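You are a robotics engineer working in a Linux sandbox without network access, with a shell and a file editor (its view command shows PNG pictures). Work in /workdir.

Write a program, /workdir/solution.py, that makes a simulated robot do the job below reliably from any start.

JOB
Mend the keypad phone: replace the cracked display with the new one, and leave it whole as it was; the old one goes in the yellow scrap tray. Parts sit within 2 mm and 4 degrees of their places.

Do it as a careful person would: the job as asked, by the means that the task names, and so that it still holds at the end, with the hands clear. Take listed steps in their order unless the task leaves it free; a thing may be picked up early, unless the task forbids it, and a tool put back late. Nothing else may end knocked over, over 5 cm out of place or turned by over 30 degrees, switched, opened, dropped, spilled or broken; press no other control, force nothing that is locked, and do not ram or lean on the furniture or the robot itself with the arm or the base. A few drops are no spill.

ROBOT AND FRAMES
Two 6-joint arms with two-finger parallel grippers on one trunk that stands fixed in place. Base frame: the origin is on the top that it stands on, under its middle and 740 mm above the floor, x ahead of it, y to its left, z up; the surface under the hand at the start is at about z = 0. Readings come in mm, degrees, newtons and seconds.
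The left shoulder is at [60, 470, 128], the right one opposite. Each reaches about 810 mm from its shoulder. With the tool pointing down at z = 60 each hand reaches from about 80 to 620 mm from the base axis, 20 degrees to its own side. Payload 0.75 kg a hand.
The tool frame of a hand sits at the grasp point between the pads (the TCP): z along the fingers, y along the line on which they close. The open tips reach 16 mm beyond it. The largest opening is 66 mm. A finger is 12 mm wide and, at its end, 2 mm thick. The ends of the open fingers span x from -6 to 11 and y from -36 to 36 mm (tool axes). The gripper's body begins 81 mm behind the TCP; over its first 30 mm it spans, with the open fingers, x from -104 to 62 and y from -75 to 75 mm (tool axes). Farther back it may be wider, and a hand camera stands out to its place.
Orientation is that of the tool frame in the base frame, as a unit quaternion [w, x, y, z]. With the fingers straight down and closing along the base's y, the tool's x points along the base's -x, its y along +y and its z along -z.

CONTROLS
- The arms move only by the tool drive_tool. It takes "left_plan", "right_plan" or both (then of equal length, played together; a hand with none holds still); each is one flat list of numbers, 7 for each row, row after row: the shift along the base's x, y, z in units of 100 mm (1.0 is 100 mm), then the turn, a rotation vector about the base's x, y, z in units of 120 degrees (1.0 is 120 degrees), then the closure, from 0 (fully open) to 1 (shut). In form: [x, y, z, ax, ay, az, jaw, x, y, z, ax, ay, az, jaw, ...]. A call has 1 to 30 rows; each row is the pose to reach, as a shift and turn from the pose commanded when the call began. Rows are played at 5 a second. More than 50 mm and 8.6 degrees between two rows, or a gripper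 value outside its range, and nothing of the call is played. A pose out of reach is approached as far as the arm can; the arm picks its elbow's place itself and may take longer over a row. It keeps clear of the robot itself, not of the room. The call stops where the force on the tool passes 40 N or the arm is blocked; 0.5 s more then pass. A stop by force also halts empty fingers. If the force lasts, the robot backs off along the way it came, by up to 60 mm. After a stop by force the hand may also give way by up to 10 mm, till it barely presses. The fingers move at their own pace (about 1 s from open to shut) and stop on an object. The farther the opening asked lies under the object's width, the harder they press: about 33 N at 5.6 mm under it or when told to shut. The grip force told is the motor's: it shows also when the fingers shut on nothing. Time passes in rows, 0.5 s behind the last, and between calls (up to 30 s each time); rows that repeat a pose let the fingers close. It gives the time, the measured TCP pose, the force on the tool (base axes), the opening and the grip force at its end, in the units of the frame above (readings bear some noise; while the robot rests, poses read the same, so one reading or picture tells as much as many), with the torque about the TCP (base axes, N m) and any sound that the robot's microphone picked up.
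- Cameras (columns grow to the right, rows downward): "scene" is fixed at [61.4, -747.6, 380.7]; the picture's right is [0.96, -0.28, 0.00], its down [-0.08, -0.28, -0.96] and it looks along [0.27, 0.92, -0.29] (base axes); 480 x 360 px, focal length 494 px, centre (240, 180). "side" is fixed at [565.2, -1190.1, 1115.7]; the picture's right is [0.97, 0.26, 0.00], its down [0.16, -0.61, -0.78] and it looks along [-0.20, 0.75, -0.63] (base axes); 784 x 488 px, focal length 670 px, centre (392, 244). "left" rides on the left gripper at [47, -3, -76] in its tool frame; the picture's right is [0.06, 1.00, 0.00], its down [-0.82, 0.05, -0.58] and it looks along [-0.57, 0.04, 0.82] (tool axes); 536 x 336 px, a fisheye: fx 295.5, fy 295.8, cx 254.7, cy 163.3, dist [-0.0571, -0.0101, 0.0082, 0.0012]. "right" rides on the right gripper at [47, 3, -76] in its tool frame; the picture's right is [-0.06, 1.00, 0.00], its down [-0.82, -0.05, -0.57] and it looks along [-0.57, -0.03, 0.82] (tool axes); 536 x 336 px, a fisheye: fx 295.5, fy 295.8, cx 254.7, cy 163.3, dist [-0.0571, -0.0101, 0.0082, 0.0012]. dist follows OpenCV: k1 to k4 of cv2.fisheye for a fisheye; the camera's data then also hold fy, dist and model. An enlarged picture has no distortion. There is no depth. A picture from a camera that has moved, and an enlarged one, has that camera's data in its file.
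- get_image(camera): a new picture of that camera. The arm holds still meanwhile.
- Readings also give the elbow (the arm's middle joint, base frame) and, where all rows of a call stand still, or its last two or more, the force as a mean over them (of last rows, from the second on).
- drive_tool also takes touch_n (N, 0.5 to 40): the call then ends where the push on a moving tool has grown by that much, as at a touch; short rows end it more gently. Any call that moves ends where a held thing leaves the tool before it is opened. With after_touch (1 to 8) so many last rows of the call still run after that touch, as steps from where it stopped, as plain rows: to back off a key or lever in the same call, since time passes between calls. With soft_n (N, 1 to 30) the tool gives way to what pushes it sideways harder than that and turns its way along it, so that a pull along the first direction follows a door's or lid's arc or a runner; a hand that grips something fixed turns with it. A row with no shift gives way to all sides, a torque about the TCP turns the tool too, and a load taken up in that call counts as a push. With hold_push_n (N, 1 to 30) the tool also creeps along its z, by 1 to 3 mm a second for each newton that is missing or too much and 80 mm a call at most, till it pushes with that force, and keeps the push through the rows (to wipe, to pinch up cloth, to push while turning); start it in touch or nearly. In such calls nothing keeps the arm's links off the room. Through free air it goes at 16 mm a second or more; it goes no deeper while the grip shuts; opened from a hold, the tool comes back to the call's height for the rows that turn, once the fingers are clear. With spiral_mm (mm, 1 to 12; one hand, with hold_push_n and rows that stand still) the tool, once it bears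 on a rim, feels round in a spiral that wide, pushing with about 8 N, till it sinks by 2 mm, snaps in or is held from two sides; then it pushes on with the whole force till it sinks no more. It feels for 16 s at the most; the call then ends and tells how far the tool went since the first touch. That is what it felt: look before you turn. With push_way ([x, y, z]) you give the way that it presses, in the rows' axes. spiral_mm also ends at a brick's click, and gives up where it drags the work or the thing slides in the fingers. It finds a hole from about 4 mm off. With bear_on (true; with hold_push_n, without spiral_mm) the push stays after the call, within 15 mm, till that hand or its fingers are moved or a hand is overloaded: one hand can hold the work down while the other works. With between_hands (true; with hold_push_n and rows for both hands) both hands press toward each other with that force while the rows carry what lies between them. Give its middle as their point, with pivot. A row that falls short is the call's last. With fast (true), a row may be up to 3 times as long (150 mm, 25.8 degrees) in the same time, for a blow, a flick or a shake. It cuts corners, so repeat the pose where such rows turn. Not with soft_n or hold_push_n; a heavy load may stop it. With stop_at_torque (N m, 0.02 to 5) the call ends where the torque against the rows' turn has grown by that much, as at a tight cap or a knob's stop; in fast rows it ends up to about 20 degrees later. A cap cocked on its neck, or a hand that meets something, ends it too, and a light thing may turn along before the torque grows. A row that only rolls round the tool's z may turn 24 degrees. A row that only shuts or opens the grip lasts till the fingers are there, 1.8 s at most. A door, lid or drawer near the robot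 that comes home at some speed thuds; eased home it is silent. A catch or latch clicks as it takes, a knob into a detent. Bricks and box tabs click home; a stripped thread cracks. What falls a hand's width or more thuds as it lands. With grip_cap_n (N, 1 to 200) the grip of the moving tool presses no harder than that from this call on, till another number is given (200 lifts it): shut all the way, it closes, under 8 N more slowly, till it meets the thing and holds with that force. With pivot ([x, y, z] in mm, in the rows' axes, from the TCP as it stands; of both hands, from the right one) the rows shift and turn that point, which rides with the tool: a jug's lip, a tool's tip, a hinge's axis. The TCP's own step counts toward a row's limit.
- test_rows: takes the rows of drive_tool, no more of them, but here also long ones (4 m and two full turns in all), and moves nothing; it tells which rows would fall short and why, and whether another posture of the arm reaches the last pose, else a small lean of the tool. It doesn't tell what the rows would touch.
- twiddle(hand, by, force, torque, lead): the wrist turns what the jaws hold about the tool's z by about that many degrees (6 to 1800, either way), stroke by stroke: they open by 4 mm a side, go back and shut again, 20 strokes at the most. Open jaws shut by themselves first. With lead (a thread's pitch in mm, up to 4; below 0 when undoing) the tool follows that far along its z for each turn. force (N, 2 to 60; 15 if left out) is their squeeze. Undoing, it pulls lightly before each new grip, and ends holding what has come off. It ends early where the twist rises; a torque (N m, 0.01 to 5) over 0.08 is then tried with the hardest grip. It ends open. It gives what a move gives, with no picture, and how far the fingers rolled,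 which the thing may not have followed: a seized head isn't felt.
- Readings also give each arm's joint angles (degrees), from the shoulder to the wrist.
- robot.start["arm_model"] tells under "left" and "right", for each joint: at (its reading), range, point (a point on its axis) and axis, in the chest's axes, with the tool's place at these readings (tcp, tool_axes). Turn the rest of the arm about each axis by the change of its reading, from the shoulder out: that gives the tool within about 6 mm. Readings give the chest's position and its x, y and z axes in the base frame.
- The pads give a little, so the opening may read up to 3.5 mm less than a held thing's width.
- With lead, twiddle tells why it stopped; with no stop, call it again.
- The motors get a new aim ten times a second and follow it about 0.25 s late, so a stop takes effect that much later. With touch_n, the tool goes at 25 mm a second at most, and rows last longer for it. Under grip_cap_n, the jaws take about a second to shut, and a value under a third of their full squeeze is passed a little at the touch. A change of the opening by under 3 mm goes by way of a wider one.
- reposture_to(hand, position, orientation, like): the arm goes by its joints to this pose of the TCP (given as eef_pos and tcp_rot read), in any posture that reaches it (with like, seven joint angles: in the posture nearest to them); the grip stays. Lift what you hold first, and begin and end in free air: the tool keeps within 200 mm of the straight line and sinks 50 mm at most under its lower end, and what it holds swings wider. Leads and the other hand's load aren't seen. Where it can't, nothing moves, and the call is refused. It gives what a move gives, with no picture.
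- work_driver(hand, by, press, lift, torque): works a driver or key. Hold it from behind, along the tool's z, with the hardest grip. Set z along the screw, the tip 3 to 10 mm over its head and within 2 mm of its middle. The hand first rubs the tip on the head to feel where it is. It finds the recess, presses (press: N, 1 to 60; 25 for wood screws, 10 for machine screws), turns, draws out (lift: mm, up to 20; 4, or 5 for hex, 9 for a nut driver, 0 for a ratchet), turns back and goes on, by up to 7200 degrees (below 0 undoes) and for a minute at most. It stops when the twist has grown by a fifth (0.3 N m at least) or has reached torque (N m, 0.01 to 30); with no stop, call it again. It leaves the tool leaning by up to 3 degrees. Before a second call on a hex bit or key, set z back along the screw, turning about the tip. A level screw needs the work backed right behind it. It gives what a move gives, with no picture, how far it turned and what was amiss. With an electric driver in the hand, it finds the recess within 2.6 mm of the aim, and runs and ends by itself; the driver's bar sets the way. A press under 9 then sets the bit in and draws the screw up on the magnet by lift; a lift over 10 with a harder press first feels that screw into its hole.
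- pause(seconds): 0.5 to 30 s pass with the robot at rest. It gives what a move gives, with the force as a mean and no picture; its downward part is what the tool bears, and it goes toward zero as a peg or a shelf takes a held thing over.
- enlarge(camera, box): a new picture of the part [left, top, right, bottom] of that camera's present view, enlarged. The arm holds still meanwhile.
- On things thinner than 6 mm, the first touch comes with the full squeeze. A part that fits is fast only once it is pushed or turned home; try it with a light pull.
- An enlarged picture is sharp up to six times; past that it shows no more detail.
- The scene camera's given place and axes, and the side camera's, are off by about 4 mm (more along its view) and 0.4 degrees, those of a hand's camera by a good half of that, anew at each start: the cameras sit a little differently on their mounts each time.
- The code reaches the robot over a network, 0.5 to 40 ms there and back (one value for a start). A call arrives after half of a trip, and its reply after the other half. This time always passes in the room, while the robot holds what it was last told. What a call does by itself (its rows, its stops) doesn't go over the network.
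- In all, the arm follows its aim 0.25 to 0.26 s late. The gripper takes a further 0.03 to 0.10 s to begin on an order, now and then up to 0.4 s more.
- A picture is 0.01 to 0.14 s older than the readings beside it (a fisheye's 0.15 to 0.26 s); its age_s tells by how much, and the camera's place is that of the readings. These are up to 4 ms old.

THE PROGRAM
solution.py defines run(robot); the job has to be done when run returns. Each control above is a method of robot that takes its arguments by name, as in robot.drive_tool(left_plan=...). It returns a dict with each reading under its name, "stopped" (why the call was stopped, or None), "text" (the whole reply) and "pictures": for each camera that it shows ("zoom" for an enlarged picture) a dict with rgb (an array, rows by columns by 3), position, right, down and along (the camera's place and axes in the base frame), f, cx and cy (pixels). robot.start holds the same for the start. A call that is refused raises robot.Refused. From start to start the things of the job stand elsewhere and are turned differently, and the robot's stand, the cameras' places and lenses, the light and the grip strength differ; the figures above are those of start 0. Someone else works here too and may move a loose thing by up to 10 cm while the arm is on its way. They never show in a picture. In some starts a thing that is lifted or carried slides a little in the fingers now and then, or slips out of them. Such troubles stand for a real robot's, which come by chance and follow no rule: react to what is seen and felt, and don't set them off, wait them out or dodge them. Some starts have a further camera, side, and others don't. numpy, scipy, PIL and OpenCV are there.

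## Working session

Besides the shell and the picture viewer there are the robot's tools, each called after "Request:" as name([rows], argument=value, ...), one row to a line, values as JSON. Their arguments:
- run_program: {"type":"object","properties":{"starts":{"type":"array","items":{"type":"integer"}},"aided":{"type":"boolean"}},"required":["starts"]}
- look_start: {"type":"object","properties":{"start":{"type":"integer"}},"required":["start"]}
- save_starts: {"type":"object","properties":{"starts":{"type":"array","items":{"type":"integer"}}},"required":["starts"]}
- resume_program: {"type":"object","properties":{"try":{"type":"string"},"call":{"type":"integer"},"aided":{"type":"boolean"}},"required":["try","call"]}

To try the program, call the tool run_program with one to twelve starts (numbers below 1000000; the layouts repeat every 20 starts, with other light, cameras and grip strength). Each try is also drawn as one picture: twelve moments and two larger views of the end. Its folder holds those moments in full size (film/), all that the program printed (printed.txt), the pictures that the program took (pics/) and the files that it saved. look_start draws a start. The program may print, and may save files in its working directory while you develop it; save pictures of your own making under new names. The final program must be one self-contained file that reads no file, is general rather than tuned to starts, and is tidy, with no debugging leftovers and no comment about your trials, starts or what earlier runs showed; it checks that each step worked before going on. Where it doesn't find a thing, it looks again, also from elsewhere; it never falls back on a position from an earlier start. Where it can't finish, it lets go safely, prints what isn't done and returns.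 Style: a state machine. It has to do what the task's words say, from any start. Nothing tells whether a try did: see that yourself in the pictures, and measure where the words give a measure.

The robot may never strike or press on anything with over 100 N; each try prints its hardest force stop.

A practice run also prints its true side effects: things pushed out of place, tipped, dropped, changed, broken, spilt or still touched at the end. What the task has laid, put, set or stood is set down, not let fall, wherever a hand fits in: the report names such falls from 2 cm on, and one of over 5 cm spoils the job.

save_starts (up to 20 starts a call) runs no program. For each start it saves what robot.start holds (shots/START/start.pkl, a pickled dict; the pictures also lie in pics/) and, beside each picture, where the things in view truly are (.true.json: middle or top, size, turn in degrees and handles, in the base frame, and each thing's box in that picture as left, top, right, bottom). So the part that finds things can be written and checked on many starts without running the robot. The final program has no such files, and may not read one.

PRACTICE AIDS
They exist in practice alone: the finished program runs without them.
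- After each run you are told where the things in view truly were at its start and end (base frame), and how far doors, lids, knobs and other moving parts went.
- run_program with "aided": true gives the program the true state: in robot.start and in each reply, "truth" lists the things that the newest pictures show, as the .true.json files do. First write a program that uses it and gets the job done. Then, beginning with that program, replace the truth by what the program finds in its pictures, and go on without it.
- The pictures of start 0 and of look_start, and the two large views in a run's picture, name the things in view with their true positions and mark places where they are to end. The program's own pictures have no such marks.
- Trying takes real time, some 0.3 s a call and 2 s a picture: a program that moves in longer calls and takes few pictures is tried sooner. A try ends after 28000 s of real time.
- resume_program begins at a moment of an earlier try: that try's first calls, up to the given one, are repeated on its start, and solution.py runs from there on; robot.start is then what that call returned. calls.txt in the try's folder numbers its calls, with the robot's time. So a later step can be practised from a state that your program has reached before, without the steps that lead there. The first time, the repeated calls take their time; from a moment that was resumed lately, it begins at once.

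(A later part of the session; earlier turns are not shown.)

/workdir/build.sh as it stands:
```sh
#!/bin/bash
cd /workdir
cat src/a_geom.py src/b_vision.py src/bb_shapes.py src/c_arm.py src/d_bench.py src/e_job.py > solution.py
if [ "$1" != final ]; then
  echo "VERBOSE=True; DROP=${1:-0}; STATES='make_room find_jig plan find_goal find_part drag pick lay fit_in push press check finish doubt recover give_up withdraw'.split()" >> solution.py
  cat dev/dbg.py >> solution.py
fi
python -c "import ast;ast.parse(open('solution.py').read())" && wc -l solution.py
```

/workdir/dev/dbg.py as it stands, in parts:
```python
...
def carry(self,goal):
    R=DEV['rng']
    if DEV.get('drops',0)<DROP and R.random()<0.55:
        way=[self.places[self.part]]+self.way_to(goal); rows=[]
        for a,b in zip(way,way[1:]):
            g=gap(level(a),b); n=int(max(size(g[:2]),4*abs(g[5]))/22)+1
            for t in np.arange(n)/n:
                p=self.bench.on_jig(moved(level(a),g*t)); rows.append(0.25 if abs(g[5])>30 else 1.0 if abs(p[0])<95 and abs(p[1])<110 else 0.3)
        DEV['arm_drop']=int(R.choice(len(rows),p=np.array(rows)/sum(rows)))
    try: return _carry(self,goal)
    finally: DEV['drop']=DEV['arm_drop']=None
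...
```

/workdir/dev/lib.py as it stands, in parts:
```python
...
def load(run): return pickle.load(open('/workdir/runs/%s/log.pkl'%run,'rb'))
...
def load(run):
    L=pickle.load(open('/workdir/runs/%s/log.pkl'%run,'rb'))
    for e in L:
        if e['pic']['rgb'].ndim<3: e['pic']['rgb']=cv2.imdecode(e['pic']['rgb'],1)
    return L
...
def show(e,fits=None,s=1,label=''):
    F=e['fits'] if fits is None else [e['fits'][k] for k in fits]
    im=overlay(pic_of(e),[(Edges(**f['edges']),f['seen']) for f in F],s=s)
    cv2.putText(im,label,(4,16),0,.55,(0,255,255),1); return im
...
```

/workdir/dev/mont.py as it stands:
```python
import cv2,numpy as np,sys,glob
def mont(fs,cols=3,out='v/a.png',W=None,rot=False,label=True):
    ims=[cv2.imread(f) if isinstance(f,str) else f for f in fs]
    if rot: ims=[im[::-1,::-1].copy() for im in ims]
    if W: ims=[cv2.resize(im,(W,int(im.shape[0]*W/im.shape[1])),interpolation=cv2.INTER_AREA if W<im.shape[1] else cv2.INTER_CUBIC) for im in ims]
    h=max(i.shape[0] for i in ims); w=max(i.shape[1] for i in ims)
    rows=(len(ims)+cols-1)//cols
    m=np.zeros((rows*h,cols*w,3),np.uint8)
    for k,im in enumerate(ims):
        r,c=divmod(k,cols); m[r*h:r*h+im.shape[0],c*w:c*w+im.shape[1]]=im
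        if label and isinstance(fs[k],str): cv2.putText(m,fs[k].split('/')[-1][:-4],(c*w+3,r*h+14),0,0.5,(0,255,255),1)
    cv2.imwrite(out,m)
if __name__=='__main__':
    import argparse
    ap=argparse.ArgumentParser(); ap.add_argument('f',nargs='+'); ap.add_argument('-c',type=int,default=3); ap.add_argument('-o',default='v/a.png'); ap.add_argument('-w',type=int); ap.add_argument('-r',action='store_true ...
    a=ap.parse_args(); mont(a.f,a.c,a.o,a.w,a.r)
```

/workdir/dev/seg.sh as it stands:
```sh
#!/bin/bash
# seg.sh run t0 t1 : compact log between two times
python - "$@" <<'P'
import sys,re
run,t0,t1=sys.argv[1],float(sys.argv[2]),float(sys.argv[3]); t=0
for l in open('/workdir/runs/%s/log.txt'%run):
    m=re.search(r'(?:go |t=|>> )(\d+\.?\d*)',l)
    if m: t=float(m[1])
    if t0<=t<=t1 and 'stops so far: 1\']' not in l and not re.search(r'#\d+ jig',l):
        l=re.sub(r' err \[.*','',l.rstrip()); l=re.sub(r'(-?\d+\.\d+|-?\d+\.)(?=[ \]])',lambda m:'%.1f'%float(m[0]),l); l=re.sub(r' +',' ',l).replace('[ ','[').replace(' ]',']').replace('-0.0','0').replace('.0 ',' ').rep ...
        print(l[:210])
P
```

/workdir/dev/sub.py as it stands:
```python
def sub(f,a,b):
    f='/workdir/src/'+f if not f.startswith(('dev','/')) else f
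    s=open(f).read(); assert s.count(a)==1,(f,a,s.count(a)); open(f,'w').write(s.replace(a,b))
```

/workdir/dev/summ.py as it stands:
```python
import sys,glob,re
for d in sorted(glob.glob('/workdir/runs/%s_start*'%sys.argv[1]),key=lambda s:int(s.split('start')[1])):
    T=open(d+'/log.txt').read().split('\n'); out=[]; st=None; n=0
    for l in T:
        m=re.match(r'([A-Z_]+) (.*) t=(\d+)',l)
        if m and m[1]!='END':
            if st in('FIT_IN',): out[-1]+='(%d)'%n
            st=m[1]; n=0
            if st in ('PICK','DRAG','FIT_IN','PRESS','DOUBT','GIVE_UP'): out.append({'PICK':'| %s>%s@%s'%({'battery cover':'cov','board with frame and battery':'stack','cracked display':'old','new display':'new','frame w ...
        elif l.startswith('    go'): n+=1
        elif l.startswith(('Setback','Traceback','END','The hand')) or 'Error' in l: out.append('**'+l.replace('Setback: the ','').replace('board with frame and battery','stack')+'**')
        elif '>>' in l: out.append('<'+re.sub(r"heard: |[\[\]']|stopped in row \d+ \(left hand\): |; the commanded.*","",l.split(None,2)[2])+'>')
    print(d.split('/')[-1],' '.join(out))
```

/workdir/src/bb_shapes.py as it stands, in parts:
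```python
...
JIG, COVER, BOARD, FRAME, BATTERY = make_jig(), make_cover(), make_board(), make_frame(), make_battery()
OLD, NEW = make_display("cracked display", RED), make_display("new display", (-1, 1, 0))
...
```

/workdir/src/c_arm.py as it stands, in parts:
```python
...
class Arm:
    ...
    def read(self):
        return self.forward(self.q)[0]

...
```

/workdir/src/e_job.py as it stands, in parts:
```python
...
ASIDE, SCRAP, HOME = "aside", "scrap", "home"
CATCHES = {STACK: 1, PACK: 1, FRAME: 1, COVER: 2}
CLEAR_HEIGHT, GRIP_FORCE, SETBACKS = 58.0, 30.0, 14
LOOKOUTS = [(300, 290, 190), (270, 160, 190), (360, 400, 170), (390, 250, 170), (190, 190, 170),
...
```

Request:
run_program(starts=[0,1,7,48], aided=true)

```text
start 0: the program ran to its end; ended at 368 s after 216 calls; force stops 0; side effects: none; picture: runs/029_start0/film.png
truly, at the start (base frame, mm): new display middle [233.0, 170.0, 14.0], turned -90.0 degrees; front shell middle [263.0, -20.0, 24.0], turned -90.0 degrees; battery cover middle [263.0, -20.0, 29.0], turned -90.0 degrees; yellow scrap tray top [368.0, 195.0, 4.0], turned 90.0 degrees; scrap tray middle [368.0, 195.0, 12.0], turned -90.0 degrees; leaflet middle [580.0, -48.0, 133.0], turned -86.0 degrees; wide camera middle [335.0, -435.0, 15.0], turned -90.0 degrees; loudspeaker middle [279.0, -435.0, 15.0], turned -90.0 degrees; card reader middle [391.0, -435.0, 15.0], turned -90.0 degrees; headphone socket middle [223.0, -435.0, 16.0], turned -90.0 degrees; zoom camera middle [335.0, -493.0, 15.0], turned -90.0 degrees; camera bezel middle [391.0, -493.0, 15.0], turned -90.0 degrees; vibration motor middle [279.0, -493.0, 15.0], turned -90.0 degrees; small parts board middle [316.0, -493.0, 7.0], turned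 -90.0 degrees
truly, at the end (base frame, mm): new display middle [263.0, 6.0, 24.0], turned -90.0 degrees; front shell middle [263.0, -20.0, 24.0], turned -90.0 degrees; battery cover middle [263.0, -20.0, 29.0], turned -90.0 degrees; cracked display middle [369.0, 196.0, 6.0], turned -90.0 degrees; yellow scrap tray top [368.0, 195.0, 4.0], turned 90.0 degrees; scrap tray middle [368.0, 195.0, 12.0], turned -90.0 degrees; wide camera middle [335.0, -435.0, 15.0], turned -90.0 degrees; loudspeaker middle [279.0, -435.0, 15.0], turned -90.0 degrees; card reader middle [391.0, -435.0, 15.0], turned -90.0 degrees; headphone socket middle [223.0, -435.0, 16.0], turned -90.0 degrees; zoom camera middle [335.0, -493.0, 15.0], turned -90.0 degrees; vibration motor middle [279.0, -493.0, 15.0], turned -90.0 degrees; camera bezel middle [391.0, -493.0, 15.0], turned -90.0 degrees; small parts board middle [316.0, -493.0, 7.0], turned -90.0 degrees; earpiece middle [223.0, -493.0, 15.0], turned -90.0 degrees; chip shield middle [335.0, -551.0, 15.0], turned -90.0 degrees
END t=368 steps left 0, pictures 58

start 1: the program ran to its end; ended at 330 s after 191 calls; force stops 0; side effects: none; picture: runs/029_start1/film.png
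truly, at the start (base frame, mm): new display middle [233.0, 170.0, 14.0], turned -90.0 degrees; front shell middle [263.0, -20.0, 24.0], turned -90.0 degrees; battery cover middle [263.0, -20.0, 29.0], turned -90.0 degrees; yellow scrap tray top [368.0, 195.0, 4.0], turned 90.0 degrees; leaflet middle [572.0, -68.0, 133.0], turned -84.0 degrees; scrap tray middle [368.0, 195.0, 12.0], turned -90.0 degrees; wide camera middle [335.0, -435.0, 15.0], turned -90.0 degrees; loudspeaker middle [279.0, -435.0, 15.0], turned -90.0 degrees; card reader middle [391.0, -435.0, 15.0], turned -90.0 degrees; headphone socket middle [223.0, -435.0, 16.0], turned -90.0 degrees; zoom camera middle [335.0, -493.0, 15.0], turned -90.0 degrees; vibration motor middle [279.0, -493.0, 15.0], turned -90.0 degrees; camera bezel middle [391.0, -493.0, 15.0], turned -90.0 degrees; small parts board middle [316.0, -493.0, 7.0], turned -90.0 degrees; earpiece middle [223.0, -493.0, 15.0], turned -90.0 degrees
truly, at the end (base frame, mm): new display middle [263.0, 6.0, 24.0], turned -90.0 degrees; front shell middle [263.0, -20.0, 24.0], turned -90.0 degrees; battery cover middle [263.0, -20.0, 29.0], turned -90.0 degrees; cracked display middle [369.0, 195.0, 6.0], turned -91.0 degrees; yellow scrap tray top [366.0, 195.0, 4.0], turned 90.0 degrees; scrap tray middle [366.0, 195.0, 12.0], turned -90.0 degrees; wide camera middle [335.0, -435.0, 15.0], turned -90.0 degrees; loudspeaker middle [279.0, -435.0, 15.0], turned -90.0 degrees; card reader middle [391.0, -435.0, 15.0], turned -90.0 degrees; headphone socket middle [223.0, -435.0, 16.0], turned -90.0 degrees; zoom camera middle [335.0, -493.0, 15.0], turned -90.0 degrees; vibration motor middle [279.0, -493.0, 15.0], turned -90.0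 degrees; camera bezel middle [391.0, -493.0, 15.0], turned -90.0 degrees; small parts board middle [316.0, -493.0, 7.0], turned -90.0 degrees; earpiece middle [223.0, -493.0, 15.0], turned -90.0 degrees; chip shield middle [335.0, -551.0, 15.0], turned -90.0 degrees
END t=330 steps left 0, pictures 50

start 7: the program ran to its end; ended at 347 s after 191 calls; force stops 0; side effects: none; picture: runs/029_start7/film.png
truly, at the start (base frame, mm): new display middle [183.0, 220.0, 14.0], turned -85.0 degrees; front shell middle [213.0, 30.0, 24.0], turned -90.0 degrees; battery cover middle [213.0, 30.0, 29.0], turned -90.0 degrees; yellow scrap tray top [318.0, 245.0, 4.0], turned 90.0 degrees; leaflet middle [501.0, 59.0, 133.0], turned -89.0 degrees; scrap tray middle [318.0, 245.0, 12.0], turned -90.0 degrees; card reader middle [341.0, -385.0, 15.0], turned -90.0 degrees; wide camera middle [285.0, -385.0, 15.0], turned -90.0 degrees; loudspeaker middle [229.0, -385.0, 15.0], turned -90.0 degrees
truly, at the end (base frame, mm): new display middle [213.0, 56.0, 24.0], turned -90.0 degrees; front shell middle [213.0, 30.0, 24.0], turned -90.0 degrees; battery cover middle [213.0, 30.0, 29.0], turned -90.0 degrees; cracked display middle [318.0, 245.0, 6.0], turned -90.0 degrees; yellow scrap tray top [317.0, 245.0, 4.0], turned 90.0 degrees; scrap tray middle [317.0, 245.0, 12.0], turned -90.0 degrees; card reader middle [341.0, -385.0, 15.0], turned -90.0 degrees; wide camera middle [285.0, -385.0, 15.0], turned -90.0 degrees; loudspeaker middle [229.0, -385.0, 15.0], turned -90.0 degrees; camera bezel middle [341.0, -443.0, 15.0], turned -90.0 degrees; leaflet middle [501.0, 59.0, 133.0], turned -89.0 degrees; zoom camera middle [285.0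, -443.0, 15.0], turned -90.0 degrees; vibration motor middle [229.0, -443.0, 15.0], turned -90.0 degrees; small parts board middle [266.0, -443.0, 7.0], turned -90.0 degrees; headphone socket middle [173.0, -385.0, 16.0], turned -90.0 degrees; chip shield middle [285.0, -501.0, 15.0], turned -90.0 degrees
END t=347 steps left 0, pictures 51

start 48: the program ran to its end; ended at 553 s after 298 calls; force stops 0; side effects: none; picture: runs/029_start48/film.png
truly, at the start (base frame, mm): new display middle [283.0, 170.0, 14.0], turned -90.0 degrees; front shell middle [313.0, -20.0, 24.0], turned -90.0 degrees; battery cover middle [313.0, -20.0, 29.0], turned -90.0 degrees; yellow scrap tray top [418.0, 195.0, 4.0], turned 90.0 degrees; scrap tray middle [418.0, 195.0, 12.0], turned -90.0 degrees; leaflet middle [638.0, 88.0, 133.0], turned -91.0 degrees; loudspeaker middle [329.0, -435.0, 15.0], turned -90.0 degrees; headphone socket middle [273.0, -435.0, 16.0], turned -90.0 degrees; wide camera middle [385.0, -435.0, 15.0], turned -90.0 degrees; card reader middle [441.0, -435.0, 15.0], turned -90.0 degrees; vibration motor middle [329.0, -493.0, 15.0], turned -90.0 degrees; earpiece middle [273.0, -493.0, 15.0], turned -90.0 degrees; zoom camera middle [385.0, -493.0, 15.0], turned -90.0 degrees; small parts board middle [366.0, -493.0, 7.0], turned -90.0 degrees
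truly, at the end (base frame, mm): new display middle [313.0, 6.0, 24.0], turned -90.0 degrees; front shell middle [313.0, -20.0, 24.0], turned -90.0 degrees; battery cover middle [313.0, -20.0, 29.0], turned -90.0 degrees; cracked display middle [419.0, 195.0, 6.0], turned -90.0 degrees; yellow scrap tray top [418.0, 195.0, 4.0], turned 90.0 degrees; scrap tray middle [418.0, 195.0, 12.0], turned -90.0 degrees; leaflet middle [638.0, 88.0, 133.0], turned -91.0 degrees; loudspeaker middle [329.0, -435.0, 15.0], turned -90.0 degrees; headphone socket middle [273.0, -435.0, 16.0], turned -90.0 degrees; wide camera middle [385.0, -435.0, 15.0], turned -90.0 degrees; vibration motor middle [329.0, -493.0, 15.0], turned -90.0 degrees; earpiece middle [273.0, -493.0, 15.0], turned -90.0 degrees; zoom camera middle [385.0, -493.0, 15.0], turned -90.0 degrees; small parts board middle [366.0, -493.0, 7.0], turned -90.0 degrees; port board middle [329.0, -551.0, 15.0], turned -90.0 degrees; selfie camera middle [273.0, -551.0, 15.0], turned -90.0 degrees
END t=553 steps left 0, pictures 82
```

```bash
cd /workdir && python dev/summ.py 029 | cut -c1-1800; cat runs/029_start48/printed.txt
```

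```text
029_start0 | cov>a@42 <pop> | stack>a@89 <pop> **stack left the fingers** <the held thing left the tool> **arm was stopped: stopped in row 2 (left hand): the held thing left the tool; the commanded pose is now the measured one** | stack>a@126 | old>s@183 | new>h@229 fit_in(5) | stack>h@270 fit_in(4) <snap> | cov>h@315 fit_in(7) <snap> **END t=368 steps left 0, pictures 58**
029_start1 | cov>a@41 <pop> | stack>a@89 <pop> | old>s@144 | new>h@193 fit_in(4) | stack>h@232 fit_in <snap>(4) | cov>h@276 fit_in(7) <snap> **END t=330 steps left 0, pictures 50**
029_start7 | cov>a@38 <pop> | stack>a@89 <pop> | old>s@146 | new>h@216 fit_in(4) | stack>h@249 fit_in(5) <snap> | cov>h@297 fit_in(4) <snap> **END t=347 steps left 0, pictures 51**
029_start48 | cov>a@38 <pop> | stack>a@86 <pop> | old>s@148 | new>h@196 fit_in(4) | stack>h@234 fit_in **stack came apart**(3) | pack>a@322 | board>h@408 fit_in(6) | pack>h@454 fit_in(4) <snap> | cov>h@495 fit_in(8) <snap> **END t=553 steps left 0, pictures 82**
END t=553 steps left 0, pictures 82
```

```bash
cd /workdir && cp -r src src_029 && ./build.sh 2
```

```text
1611 solution.py
```

Request:
run_program(starts=[2,4,5,6,9,10], aided=true)

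```text
start 2: the program ran to its end; ended at 423 s after 231 calls; force stops 0; side effects: none; picture: runs/030_start2/film.png
truly, at the start (base frame, mm): new display middle [283.0, 270.0, 14.0], turned -90.0 degrees; front shell middle [313.0, 80.0, 24.0], turned -90.0 degrees; battery cover middle [313.0, 80.0, 29.0], turned -90.0 degrees; yellow scrap tray top [418.0, 295.0, 4.0], turned 90.0 degrees; scrap tray middle [418.0, 295.0, 12.0], turned -90.0 degrees; leaflet middle [608.0, 137.0, 133.0], turned -84.0 degrees; headphone socket middle [273.0, -335.0, 16.0], turned -90.0 degrees; loudspeaker middle [329.0, -335.0, 15.0], turned -90.0 degrees; wide camera middle [385.0, -335.0, 15.0], turned -90.0 degrees; card reader middle [441.0, -335.0, 15.0], turned -90.0 degrees; earpiece middle [273.0, -393.0, 15.0], turned -90.0 degrees; vibration motor middle [329.0, -393.0, 15.0], turned -90.0 degrees; zoom camera middle [385.0, -393.0, 15.0], turned -90.0 degrees; small parts board middle [366.0, -393.0, 7.0], turned -90.0 degrees
truly, at the end (base frame, mm): new display middle [313.0, 106.0, 24.0], turned -90.0 degrees; front shell middle [313.0, 80.0, 24.0], turned -90.0 degrees; battery cover middle [313.0, 80.0, 29.0], turned -90.0 degrees; cracked display middle [419.0, 294.0, 6.0], turned -90.0 degrees; yellow scrap tray top [418.0, 295.0, 4.0], turned 90.0 degrees; scrap tray middle [418.0, 295.0, 12.0], turned -90.0 degrees; loudspeaker middle [329.0, -335.0, 15.0], turned -90.0 degrees; headphone socket middle [273.0, -335.0, 16.0], turned -90.0 degrees; vibration motor middle [329.0, -393.0, 15.0], turned -90.0 degrees; wide camera middle [385.0, -335.0, 15.0], turned -90.0 degrees; leaflet middle [608.0, 137.0, 133.0],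 turned -84.0 degrees; earpiece middle [273.0, -393.0, 15.0], turned -90.0 degrees; zoom camera middle [385.0, -393.0, 15.0], turned -90.0 degrees; small parts board middle [366.0, -393.0, 7.0], turned -90.0 degrees; port board middle [329.0, -451.0, 15.0], turned -90.0 degrees; card reader middle [441.0, -335.0, 15.0], turned -90.0 degrees
END t=424 steps left 0, pictures 60

start 4: the program ran to its end; ended at 413 s after 232 calls; force stops 0; side effects: none; picture: runs/030_start4/film.png
truly, at the start (base frame, mm): new display middle [183.0, 220.0, 14.0], turned -90.0 degrees; front shell middle [213.0, 30.0, 24.0], turned -90.0 degrees; battery cover middle [213.0, 30.0, 29.0], turned -90.0 degrees; yellow scrap tray top [318.0, 245.0, 4.0], turned 90.0 degrees; leaflet middle [518.0, 71.0, 133.0], turned -89.0 degrees; scrap tray middle [318.0, 245.0, 12.0], turned -90.0 degrees; wide camera middle [285.0, -385.0, 15.0], turned -90.0 degrees; loudspeaker middle [229.0, -385.0, 15.0], turned -90.0 degrees; card reader middle [341.0, -385.0, 15.0], turned -90.0 degrees
truly, at the end (base frame, mm): new display middle [213.0, 56.0, 24.0], turned -90.0 degrees; front shell middle [213.0, 30.0, 24.0], turned -90.0 degrees; battery cover middle [213.0, 30.0, 29.0], turned -90.0 degrees; cracked display middle [318.0, 244.0, 6.0], turned -90.0 degrees; yellow scrap tray top [318.0, 245.0, 4.0], turned 90.0 degrees; scrap tray middle [318.0, 245.0, 12.0], turned -90.0 degrees; card reader middle [341.0, -385.0, 15.0], turned -90.0 degrees; wide camera middle [285.0, -385.0, 15.0], turned -90.0 degrees; loudspeaker middle [229.0, -385.0, 15.0], turned -90.0 degrees; camera bezel middle [341.0, -443.0, 15.0], turned -90.0 degrees; leaflet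 middle [518.0, 71.0, 133.0], turned -89.0 degrees; zoom camera middle [285.0, -443.0, 15.0], turned -90.0 degrees; vibration motor middle [229.0, -443.0, 15.0], turned -90.0 degrees; small parts board middle [266.0, -443.0, 7.0], turned -90.0 degrees; headphone socket middle [173.0, -385.0, 16.0], turned -90.0 degrees; chip shield middle [285.0, -501.0, 15.0], turned -90.0 degrees
END t=413 steps left 0, pictures 59

start 5: the program ran to its end; ended at 506 s after 291 calls; force stops 0; side effects: none; picture: runs/030_start5/film.png
truly, at the start (base frame, mm): new display middle [233.0, 170.0, 14.0], turned -90.0 degrees; front shell middle [263.0, -20.0, 24.0], turned -90.0 degrees; battery cover middle [263.0, -20.0, 29.0], turned -90.0 degrees; yellow scrap tray top [368.0, 195.0, 4.0], turned 90.0 degrees; scrap tray middle [368.0, 195.0, 12.0], turned -90.0 degrees; leaflet middle [581.0, 19.0, 133.0], turned -91.0 degrees; wide camera middle [335.0, -435.0, 15.0], turned -90.0 degrees; card reader middle [391.0, -435.0, 15.0], turned -90.0 degrees; loudspeaker middle [279.0, -435.0, 15.0], turned -90.0 degrees; headphone socket middle [223.0, -435.0, 16.0], turned -90.0 degrees; zoom camera middle [335.0, -493.0, 15.0], turned -90.0 degrees; camera bezel middle [391.0, -493.0, 15.0], turned -90.0 degrees
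truly, at the end (base frame, mm): new display middle [263.0, 6.0, 24.0], turned -90.0 degrees; front shell middle [263.0, -20.0, 24.0], turned -90.0 degrees; battery cover middle [263.0, -20.0, 29.0], turned -90.0 degrees; cracked display middle [369.0, 193.0, 6.0], turned -90.0 degrees; yellow scrap tray top [368.0, 195.0, 4.0], turned 90.0 degrees; scrap tray middle [368.0, 195.0, 12.0], turned -90.0 degrees; wide camera middle [335.0, -435.0, 15.0], turned -90.0 degrees; loudspeaker middle [279.0, -435.0, 15.0], turned -90.0 degrees; card reader middle [391.0, -435.0, 15.0], turned -90.0 degrees; headphone socket middle [223.0, -435.0, 16.0], turned -90.0 degrees; leaflet middle [581.0, 19.0, 133.0], turned -91.0 degrees; zoom camera middle [335.0, -493.0, 15.0], turned -90.0 degrees; vibration motor middle [279.0, -493.0, 15.0], turned -90.0 degrees; camera bezel middle [391.0, -493.0, 15.0], turned -90.0 degrees; small parts board middle [316.0, -493.0, 7.0], turned -90.0 degrees; earpiece middle [223.0, -493.0, 15.0], turned -90.0 degrees
END t=506 steps left 0, pictures 82

start 6: the program ran to its end; ended at 416 s after 244 calls; force stops 0; side effects: none; picture: runs/030_start6/film.png
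truly, at the start (base frame, mm): new display middle [233.0, 170.0, 14.0], turned -90.0 degrees; front shell middle [263.0, -20.0, 24.0], turned -90.0 degrees; battery cover middle [263.0, -20.0, 29.0], turned -90.0 degrees; yellow scrap tray top [368.0, 195.0, 4.0], turned 90.0 degrees; scrap tray middle [368.0, 195.0, 12.0], turned -90.0 degrees; leaflet middle [566.0, 39.0, 133.0], turned -85.0 degrees; loudspeaker middle [279.0, -435.0, 15.0], turned -90.0 degrees; wide camera middle [335.0, -435.0, 15.0], turned -90.0 degrees; headphone socket middle [223.0, -435.0, 16.0], turned -90.0 degrees
truly, at the end (base frame, mm): new display middle [263.0, 6.0, 24.0], turned -90.0 degrees; front shell middle [263.0, -20.0, 24.0], turned -90.0 degrees; battery cover middle [263.0, -20.0, 29.0], turned -90.0 degrees; cracked display middle [367.0, 195.0, 6.0], turned -90.0 degrees; yellow scrap tray top [368.0, 195.0, 4.0], turned 90.0 degrees; scrap tray middle [368.0, 195.0, 12.0], turned -90.0 degrees; leaflet middle [566.0, 39.0, 133.0], turned -85.0 degrees; wide camera middle [335.0, -435.0, 15.0], turned -90.0 degrees; loudspeaker middle [279.0, -435.0, 15.0], turned -90.0 degrees; card reader middle [391.0, -435.0, 15.0], turned -90.0 degrees; headphone socket middle [223.0, -435.0, 16.0], turned -90.0 degrees; zoom camera middle [335.0, -493.0, 15.0], turned -90.0 degrees; vibration motor middle [279.0, -493.0, 15.0], turned -90.0 degrees; camera bezel middle [391.0, -493.0, 15.0], turned -90.0 degrees; small parts board middle [316.0, -493.0, 7.0], turned -90.0 degrees; earpiece middle [223.0, -493.0, 15.0], turned -90.0 degrees
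END t=416 steps left 0, pictures 66

start 9: the program ran to its end; ended at 451 s after 261 calls; force stops 0; side effects: none; picture: runs/030_start9/film.png
truly, at the start (base frame, mm): new display middle [231.0, 170.0, 14.0], turned -93.0 degrees; front shell middle [263.0, -20.0, 24.0], turned -90.0 degrees; battery cover middle [263.0, -20.0, 29.0], turned -90.0 degrees; yellow scrap tray top [368.0, 195.0, 4.0], turned 90.0 degrees; scrap tray middle [368.0, 195.0, 12.0], turned -90.0 degrees; leaflet middle [580.0, -116.0, 133.0], turned -95.0 degrees; wide camera middle [335.0, -435.0, 15.0], turned -90.0 degrees; loudspeaker middle [279.0, -435.0, 15.0], turned -90.0 degrees; card reader middle [391.0, -435.0, 15.0], turned -90.0 degrees; headphone socket middle [223.0, -435.0, 16.0], turned -90.0 degrees; zoom camera middle [335.0, -493.0, 15.0], turned -90.0 degrees; vibration motor middle [279.0, -493.0, 15.0], turned -90.0 degrees; camera bezel middle [391.0, -493.0, 15.0], turned -90.0 degrees; small parts board middle [316.0, -493.0, 7.0], turned -90.0 degrees; earpiece middle [223.0, -493.0, 15.0], turned -90.0 degrees
truly, at the end (base frame, mm): new display middle [263.0, 6.0, 24.0], turned -90.0 degrees; front shell middle [263.0, -20.0, 24.0], turned -90.0 degrees; battery cover middle [263.0, -20.0, 29.0], turned -90.0 degrees; cracked display middle [368.0, 194.0, 6.0], turned -90.0 degrees; yellow scrap tray top [368.0, 195.0, 4.0], turned 90.0 degrees; scrap tray middle [368.0, 195.0, 12.0], turned -90.0 degrees; wide camera middle [335.0, -435.0, 15.0], turned -90.0 degrees; loudspeaker middle [279.0, -435.0, 15.0], turned -90.0 degrees; card reader middle [391.0, -435.0, 15.0], turned -90.0 degrees; headphone socket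 middle [223.0, -435.0, 16.0], turned -90.0 degrees; zoom camera middle [335.0, -493.0, 15.0], turned -90.0 degrees; vibration motor middle [279.0, -493.0, 15.0], turned -90.0 degrees; camera bezel middle [391.0, -493.0, 15.0], turned -90.0 degrees; small parts board middle [316.0, -493.0, 7.0], turned -90.0 degrees; earpiece middle [223.0, -493.0, 15.0], turned -90.0 degrees; chip shield middle [335.0, -551.0, 15.0], turned -90.0 degrees
END t=451 steps left 0, pictures 72

start 10: the program ran to its end; ended at 406 s after 229 calls; force stops 0; side effects: none; picture: runs/030_start10/film.png
truly, at the start (base frame, mm): new display middle [233.0, 170.0, 14.0], turned -90.0 degrees; front shell middle [263.0, -20.0, 24.0], turned -90.0 degrees; battery cover middle [263.0, -20.0, 29.0], turned -90.0 degrees; yellow scrap tray top [368.0, 195.0, 4.0], turned 90.0 degrees; scrap tray middle [368.0, 195.0, 12.0], turned -90.0 degrees; leaflet middle [550.0, -41.0, 133.0], turned -88.0 degrees; wide camera middle [335.0, -435.0, 15.0], turned -90.0 degrees; card reader middle [391.0, -435.0, 15.0], turned -90.0 degrees; loudspeaker middle [279.0, -435.0, 15.0], turned -90.0 degrees; headphone socket middle [223.0, -435.0, 16.0], turned -90.0 degrees; zoom camera middle [335.0, -493.0, 15.0], turned -90.0 degrees; camera bezel middle [391.0, -493.0, 15.0], turned -90.0 degrees; vibration motor middle [279.0, -493.0, 15.0], turned -90.0 degrees; small parts board middle [316.0, -493.0, 7.0], turned -90.0 degrees; earpiece middle [223.0, -493.0, 15.0], turned -90.0 degrees
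truly, at the end (base frame, mm): new display middle [263.0, 6.0, 24.0], turned -90.0 degrees; front shell middle [263.0, -20.0, 24.0], turned -90.0 degrees; battery cover middle [263.0, -20.0, 29.0], turned -90.0 degrees; cracked display middle [368.0, 194.0, 6.0], turned -90.0 degrees; yellow scrap tray top [368.0, 195.0, 4.0], turned 90.0 degrees; scrap tray middle [368.0, 195.0, 12.0], turned -90.0 degrees; wide camera middle [335.0, -435.0, 15.0], turned -90.0 degrees; loudspeaker middle [279.0, -435.0, 15.0], turned -90.0 degrees; card reader middle [391.0, -435.0, 15.0], turned -90.0 degrees; headphone socket middle [223.0, -435.0, 16.0], turned -90.0 degrees; zoom camera middle [335.0, -493.0, 15.0], turned -90.0 degrees; vibration motor middle [279.0, -493.0, 15.0], turned -90.0 degrees; camera bezel middle [391.0, -493.0, 15.0], turned -90.0 degrees; small parts board middle [316.0, -493.0, 7.0], turned -90.0 degrees; earpiece middle [223.0, -493.0, 15.0], turned -90.0 degrees; leaflet middle [550.0, -41.0, 133.0], turned -88.0 degrees
END t=406 steps left 0, pictures 59
```

```bash
cd /workdir && python dev/summ.py 030 | cut -c1-1500
```

```text
030_start2 | cov>a@38 <pop> <DROP row 21> **battery cover left the fingers** **battery cover could not be measured** | cov>a@99 <DROP row 1> **battery cover left the fingers** | cov>a@146 | stack>a@191 <pop> | old>s@248 | new>h@295 fit_in(4) | stack>h@330 fit_in <snap>(5) | cov>h@375 fit_in(4) <snap> **END t=424 steps left 0, pictures 60**
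030_start4 | cov>a@39 <pop> <DROP row 7> **arm was stopped: dev drop** | cov>a@85 <DROP row 8> **battery cover left the fingers** | cov>a@129 | stack>a@179 <pop> | old>s@235 | new>h@280 fit_in(4) | stack>h@320 fit_in <snap>(4) | cov>h@364 fit_in(4) <snap> **END t=413 steps left 0, pictures 59**
030_start5 | cov>a@42 <pop> <DROP row 8> **arm was stopped: dev drop** | cov>a@90 | stack>a@134 <pop> <DROP row 21> **stack left the fingers** | pack>a@192 | old>s@256 | new>h@302 fit_in(6) | board>h@346 fit_in(7) | pack>h@404 fit_in <snap>(4) | cov>h@443 fit_in(12) <snap> **END t=506 steps left 0, pictures 82**
030_start6 | cov>a@40 <pop> | stack>a@88 <pop> <DROP row 3> **stack left the fingers** | stack>a@129 | old>s@187 | new>h@235 fit_in(4) | stack>h@274 fit_in <DROP row 10> **stack left the fingers**(2) | stack>h@313 fit_in(4) <snap> | cov>h@358 fit_in(9) <snap> **END t=416 steps left 0, pictures 66**
030_start9 | cov>a@42 <pop> <DROP row 1> **battery cover left the fingers** **battery cover could not be measured** | cov>a@95 <DROP row 4> **arm was stopped: dev drop** | cov>a@143 | stack>a@191 <pop> | old>s@247 | new>h@296 fit_in(8) | stack>h@343 fit_in <snap>(8) | cov>h@394 fit_in(7) <snap> **END t=451 steps left 0, pictures 72**
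030_start10 | cov>a@42 <pop> | stack>a@90 <pop> | old>s@147 <DROP row 5> **cracked display left the fingers** | old>s@186 <DROP row 1> **cracked display left the fingers** | old>s@227 | new>h@275 fit_in(4) | stack>h@315 fit_in <snap>(4) | cov>h@358 fit_in(4) <snap> **END t=406 steps left 0, pictures 59**
```

```bash
cd /workdir && dev/seg.sh 030_start2 62 99 | grep -v 's0 at\|n0 ' | cut -c1-130 | head -40; dev/seg.sh 030_start9 60 95 | grep -v 'n0 ' | cut -c1-130 | head -30
```

```text
 go 64.7 [-149.2 56.8 100] miss [0 -1.1 -0.1 0.2 0.3 0.1] F [0.5 -0.2 -1.8] w 66.0
 #9 battery c* n101 s0.8 at [-67.5 -6.2 11.7 -13.7 -17.5 89.2]
 #9 battery c n101 s0.8 at [-67.5 -6.1 11.7 -13.6 -17.6 89.2]
 #9 battery c* n92 s0.7 at [-72.1 -3.8 28.4 -32.4 -17 86.1]
 #9 battery c n93 s0.8 at [-72 -3 28.3 -30.6 -21.4 87.4]
 #9 battery c* n101 s0.8 at [-67.5 -6.1 11.7 -13.7 -17.5 89.2]
 #9 battery c n101 s0.8 at [-67.5 -6.1 11.7 -13.7 -17.6 89.2]
 #9 battery c* n93 s0.8 at [-72 -3.8 28.3 -32.8 -17.6 86.2]
 #9 battery c n91 s0.7 at [-72.1 -3.9 28.3 -33 -16.6 86]
 #9 battery c* n101 s0.8 at [-67.5 -6.1 11.7 -13.7 -17.5 89.2]
 #9 battery c n101 s0.8 at [-67.5 -6.1 11.7 -13.7 -17.6 89.2]
 #9 battery c* n93 s0.8 at [-72 -3.8 28.3 -32.8 -17.7 86.2]
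 #9 battery c n91 s0.7 at [-72.1 -3.9 28.4 -33 -16.6 86]
 go 72.6 [-110.1 -3.1 74.3] miss [-0.6 0.9 0.4 -0.4 -0.1 0.2] F [-1.5 3.4 0.1] w 66.0
 T: new display [-30, 190, 14] y0 t0; circuit board [0, 0, 29] y0 t0; block battery [0, -19, 31] y0 t0; battery frame [0, -17, 30]
Setback: the battery cover could not be measured
RECOVER battery cover aside t=73
PLAN battery cover aside t=73
 go 79.3 [-117.1 -2.9 100] miss [-0.3 -1.2 0.5 -0.3 0.1 -0.2] F [0.3 -1 -2.3] w 66.0
 #11 battery c* n180 s1 at [-70.1 -4.1 16.1 -10.8 -14.7 89.1]
 #11 battery c n180 s1 at [-70.1 -4 16.1 -10.8 -14.7 89.1]
 #11 battery c* n180 s1 at [-70.1 -4 16.2 -10.8 -14.7 89.1]
 #11 battery c n180 s1 at [-70.1 -4 16.1 -10.8 -14.7 89.1]
 #11 battery c* n179 s1 at [-69.5 -3.8 14.8 -11.5 -16.5 88.9]
 #11 battery c n180 s1 at [-70.1 -4 16.1 -10.8 -14.7 89.1]
 #11 battery c* n180 s1 at [-70.1 -4 16.1 -10.8 -14.7 89.1]
 #11 battery c n180 s1 at [-70.1 -4 16.1 -10.8 -14.7 89.1]
 #11 battery c* n179 s1 at [-69.4 -3.8 14.7 -11.7 -16.8 88.9]
 #11 battery c n180 s1 at [-70.1 -4 16.1 -10.8 -14.7 89.1]
 #11 battery c* n180 s1 at [-70.1 -4.1 16.1 -10.8 -14.7 89.1]
 #11 battery c n180 s1 at [-70.1 -4 16.1 -10.8 -14.7 89.1]
 go 88 [-108.1 -3.9 62.1] miss [0.2 0.2 -0.7 -0.1 -0.1 0.1] F [0.6 -0.8 1.6] w 66.0
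 #12 battery c n181 s1 at [-69.9 -4.1 15.4 -12.5 -14 88.9]
 T: new display [-30, 190, 14] y0 t0; circuit board [0, 0, 29] y0 t0; block battery [0, -19, 31] y0 t0; battery frame [0, -17, 30]
PLAN battery cover aside t=88
FIND_GOAL battery cover aside t=88
 go 93.8 [-45 135 190] miss [-0.9 -0.2 0.7 -0.2 0.2 -0.2] F [0.3 -1.3 -2] w 66.0
FIND_PART battery cover aside t=94
 go 98.6 [-107.9 -3.8 61.4] miss [0.1 -0.9 -0.3 0 -0.1 -0.1] F [-0.6 4.2 -0.8] w 66.0
 #14 battery c n181 s1 at [-69.8 -4.5 15.4 -12.6 -14.1 88.9]
 go 61.2 [-1.4 2.2 58] miss [-0.1 0.5 -3.2 0.3 0 0] F [0.4 -0.3 -1.5] w 0.0
PLAN battery cover aside t=61
 go 65.5 [-21.3 41.7 100] miss [-0.1 -0.1 -1.6 0 0.2 0] F [2.3 -4.3 0.3] w 66.0
 #10 battery c* n108 s1 at [-1.3 -1.2 26.7 -0.5 0.5 3.9]
 #10 battery c* n119 s0.7 at [-1.7 -3.5 36 -15.5 -3.1 3]
 #10 battery c n120 s0.7 at [-1.7 -3.5 36 -15.5 -3 3]
 #10 battery c* n108 s1 at [-2.2 -0.1 28.6 0.4 0.4 4.1]
 #10 battery c* n79 s1 at [-1.2 -0.5 26 -1.7 2.9 3.4]
 #10 battery c* n158 s0.9 at [-1.4 -1 26.8 -0.6 -0.1 3.8]
 go 73.2 [-3.7 34.4 82] miss [-0.1 0.3 1.1 -0.2 0 0.1] F [-1.9 3.7 -0.7] w 66.0
 #11 battery c n107 s0.6 at [-2.8 -3.4 33.3 -12.1 -2 1.6]
 #11 battery c* n103 s0.6 at [-2.8 -3.5 33.2 -12.2 -2 1.6]
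 #11 battery c n105 s0.6 at [-2.8 -3.4 33.4 -12.1 -1.9 1.6]
 T: new display [-32, 190, 14] y-3 t0; battery cover [-2, 0, 36] y4 t1; scrap tray [105, 215, 12] y0 t0
Setback: the battery cover could not be measured
RECOVER battery cover aside t=73
PLAN battery cover aside t=73
 go 79.6 [-4.1 41.4 100] miss [-0.4 -0.9 -1.2 0 0.1 -0.2] F [2.1 -4.4 -0.3] w 66.0
 #12 battery c* n175 s1 at [-2.4 -0.1 28.2 0.3 0.6 3.7]
 #12 battery c n175 s1 at [-2.4 -0.1 28.2 0.3 0.6 3.7]
 #12 battery c* n100 s0.6 at [0.1 -1.3 38.1 -12 -6.5 6.1]
 #12 battery c n103 s0.6 at [0.1 -1.7 37.9 -11.8 -6.5 6.2]
 #12 battery c* n62 s1 at [-2.5 -0.1 28.3 0.5 0.2 4]
 #12 battery c n175 s1 at [-2.4 -0.1 28.2 0.3 0.6 3.7]
 #12 battery c* n110 s1 at [-2.4 -0.4 28.1 0.4 0.4 3.8]
 #12 battery c n175 s1 at [-2.4 -0.1 28.2 0.3 0.6 3.7]
 #12 battery c* n79 s0.6 at [-0.9 2.3 16.5 16.6 3.7 7]
 #12 battery c n84 s0.6 at [-0.8 2.3 18.2 14.6 0.4 6.2]
 #12 battery c* n105 s0.9 at [-2.1 -3 28.3 0.6 0.1 -176.3]
 go 87.1 [-4.9 37.8 74.2] miss [-0.2 0.1 1.4 0.1 0.1 -0.3] F [0.9 -0.4 1.8] w 66.0
```

```bash
cd /workdir && cat > /tmp/a.py <<'E'
exec(open('/workdir/dev/lib.py').read())
L=load('030_start9'); L2=load('030_start2')
k=[i for i,f in enumerate(L[10]['fits']) if f['found']==158][0]
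k2=[i for i,f in enumerate(L2[9]['fits']) if f['found']==101][0]
mont([show(L[10],[k+1],1,'9 #10'),show(L2[9],[k2],1,'2 #9')],2,W=700)
E
python /tmp/a.py
```

```text
(no output)
```

View /workdir/v/a.png

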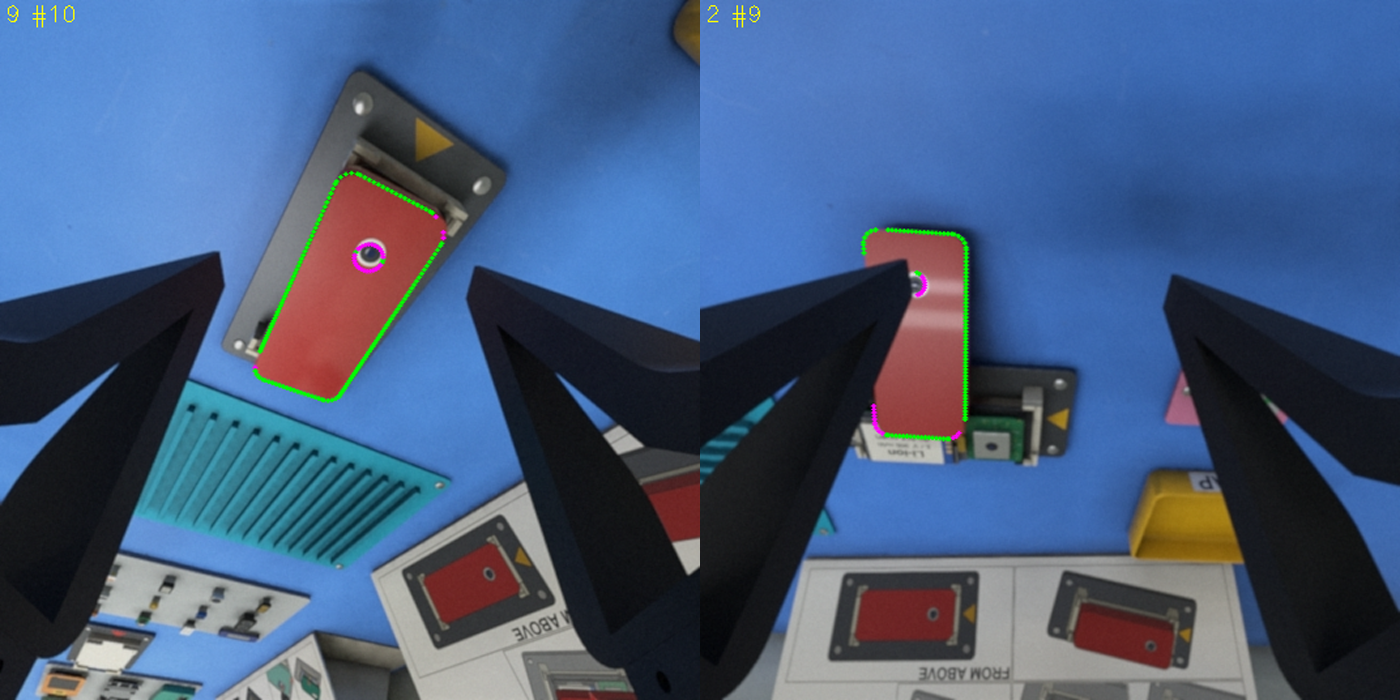

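```bash
cd /workdir && python - <<'E'
exec(open('/workdir/dev/sub.py').read())
sub('dev/dbg.py',"R.random()<0.55:","R.random()<(0.12 if self.part is COVER and self.purpose==ASIDE else 0.3 if self.part is OLD else 0.5):")
sub('e_job.py',"58.0, 30.0, 14","58.0, 30.0, 20")
E
./build.sh 4
```

```text
1611 solution.py
```

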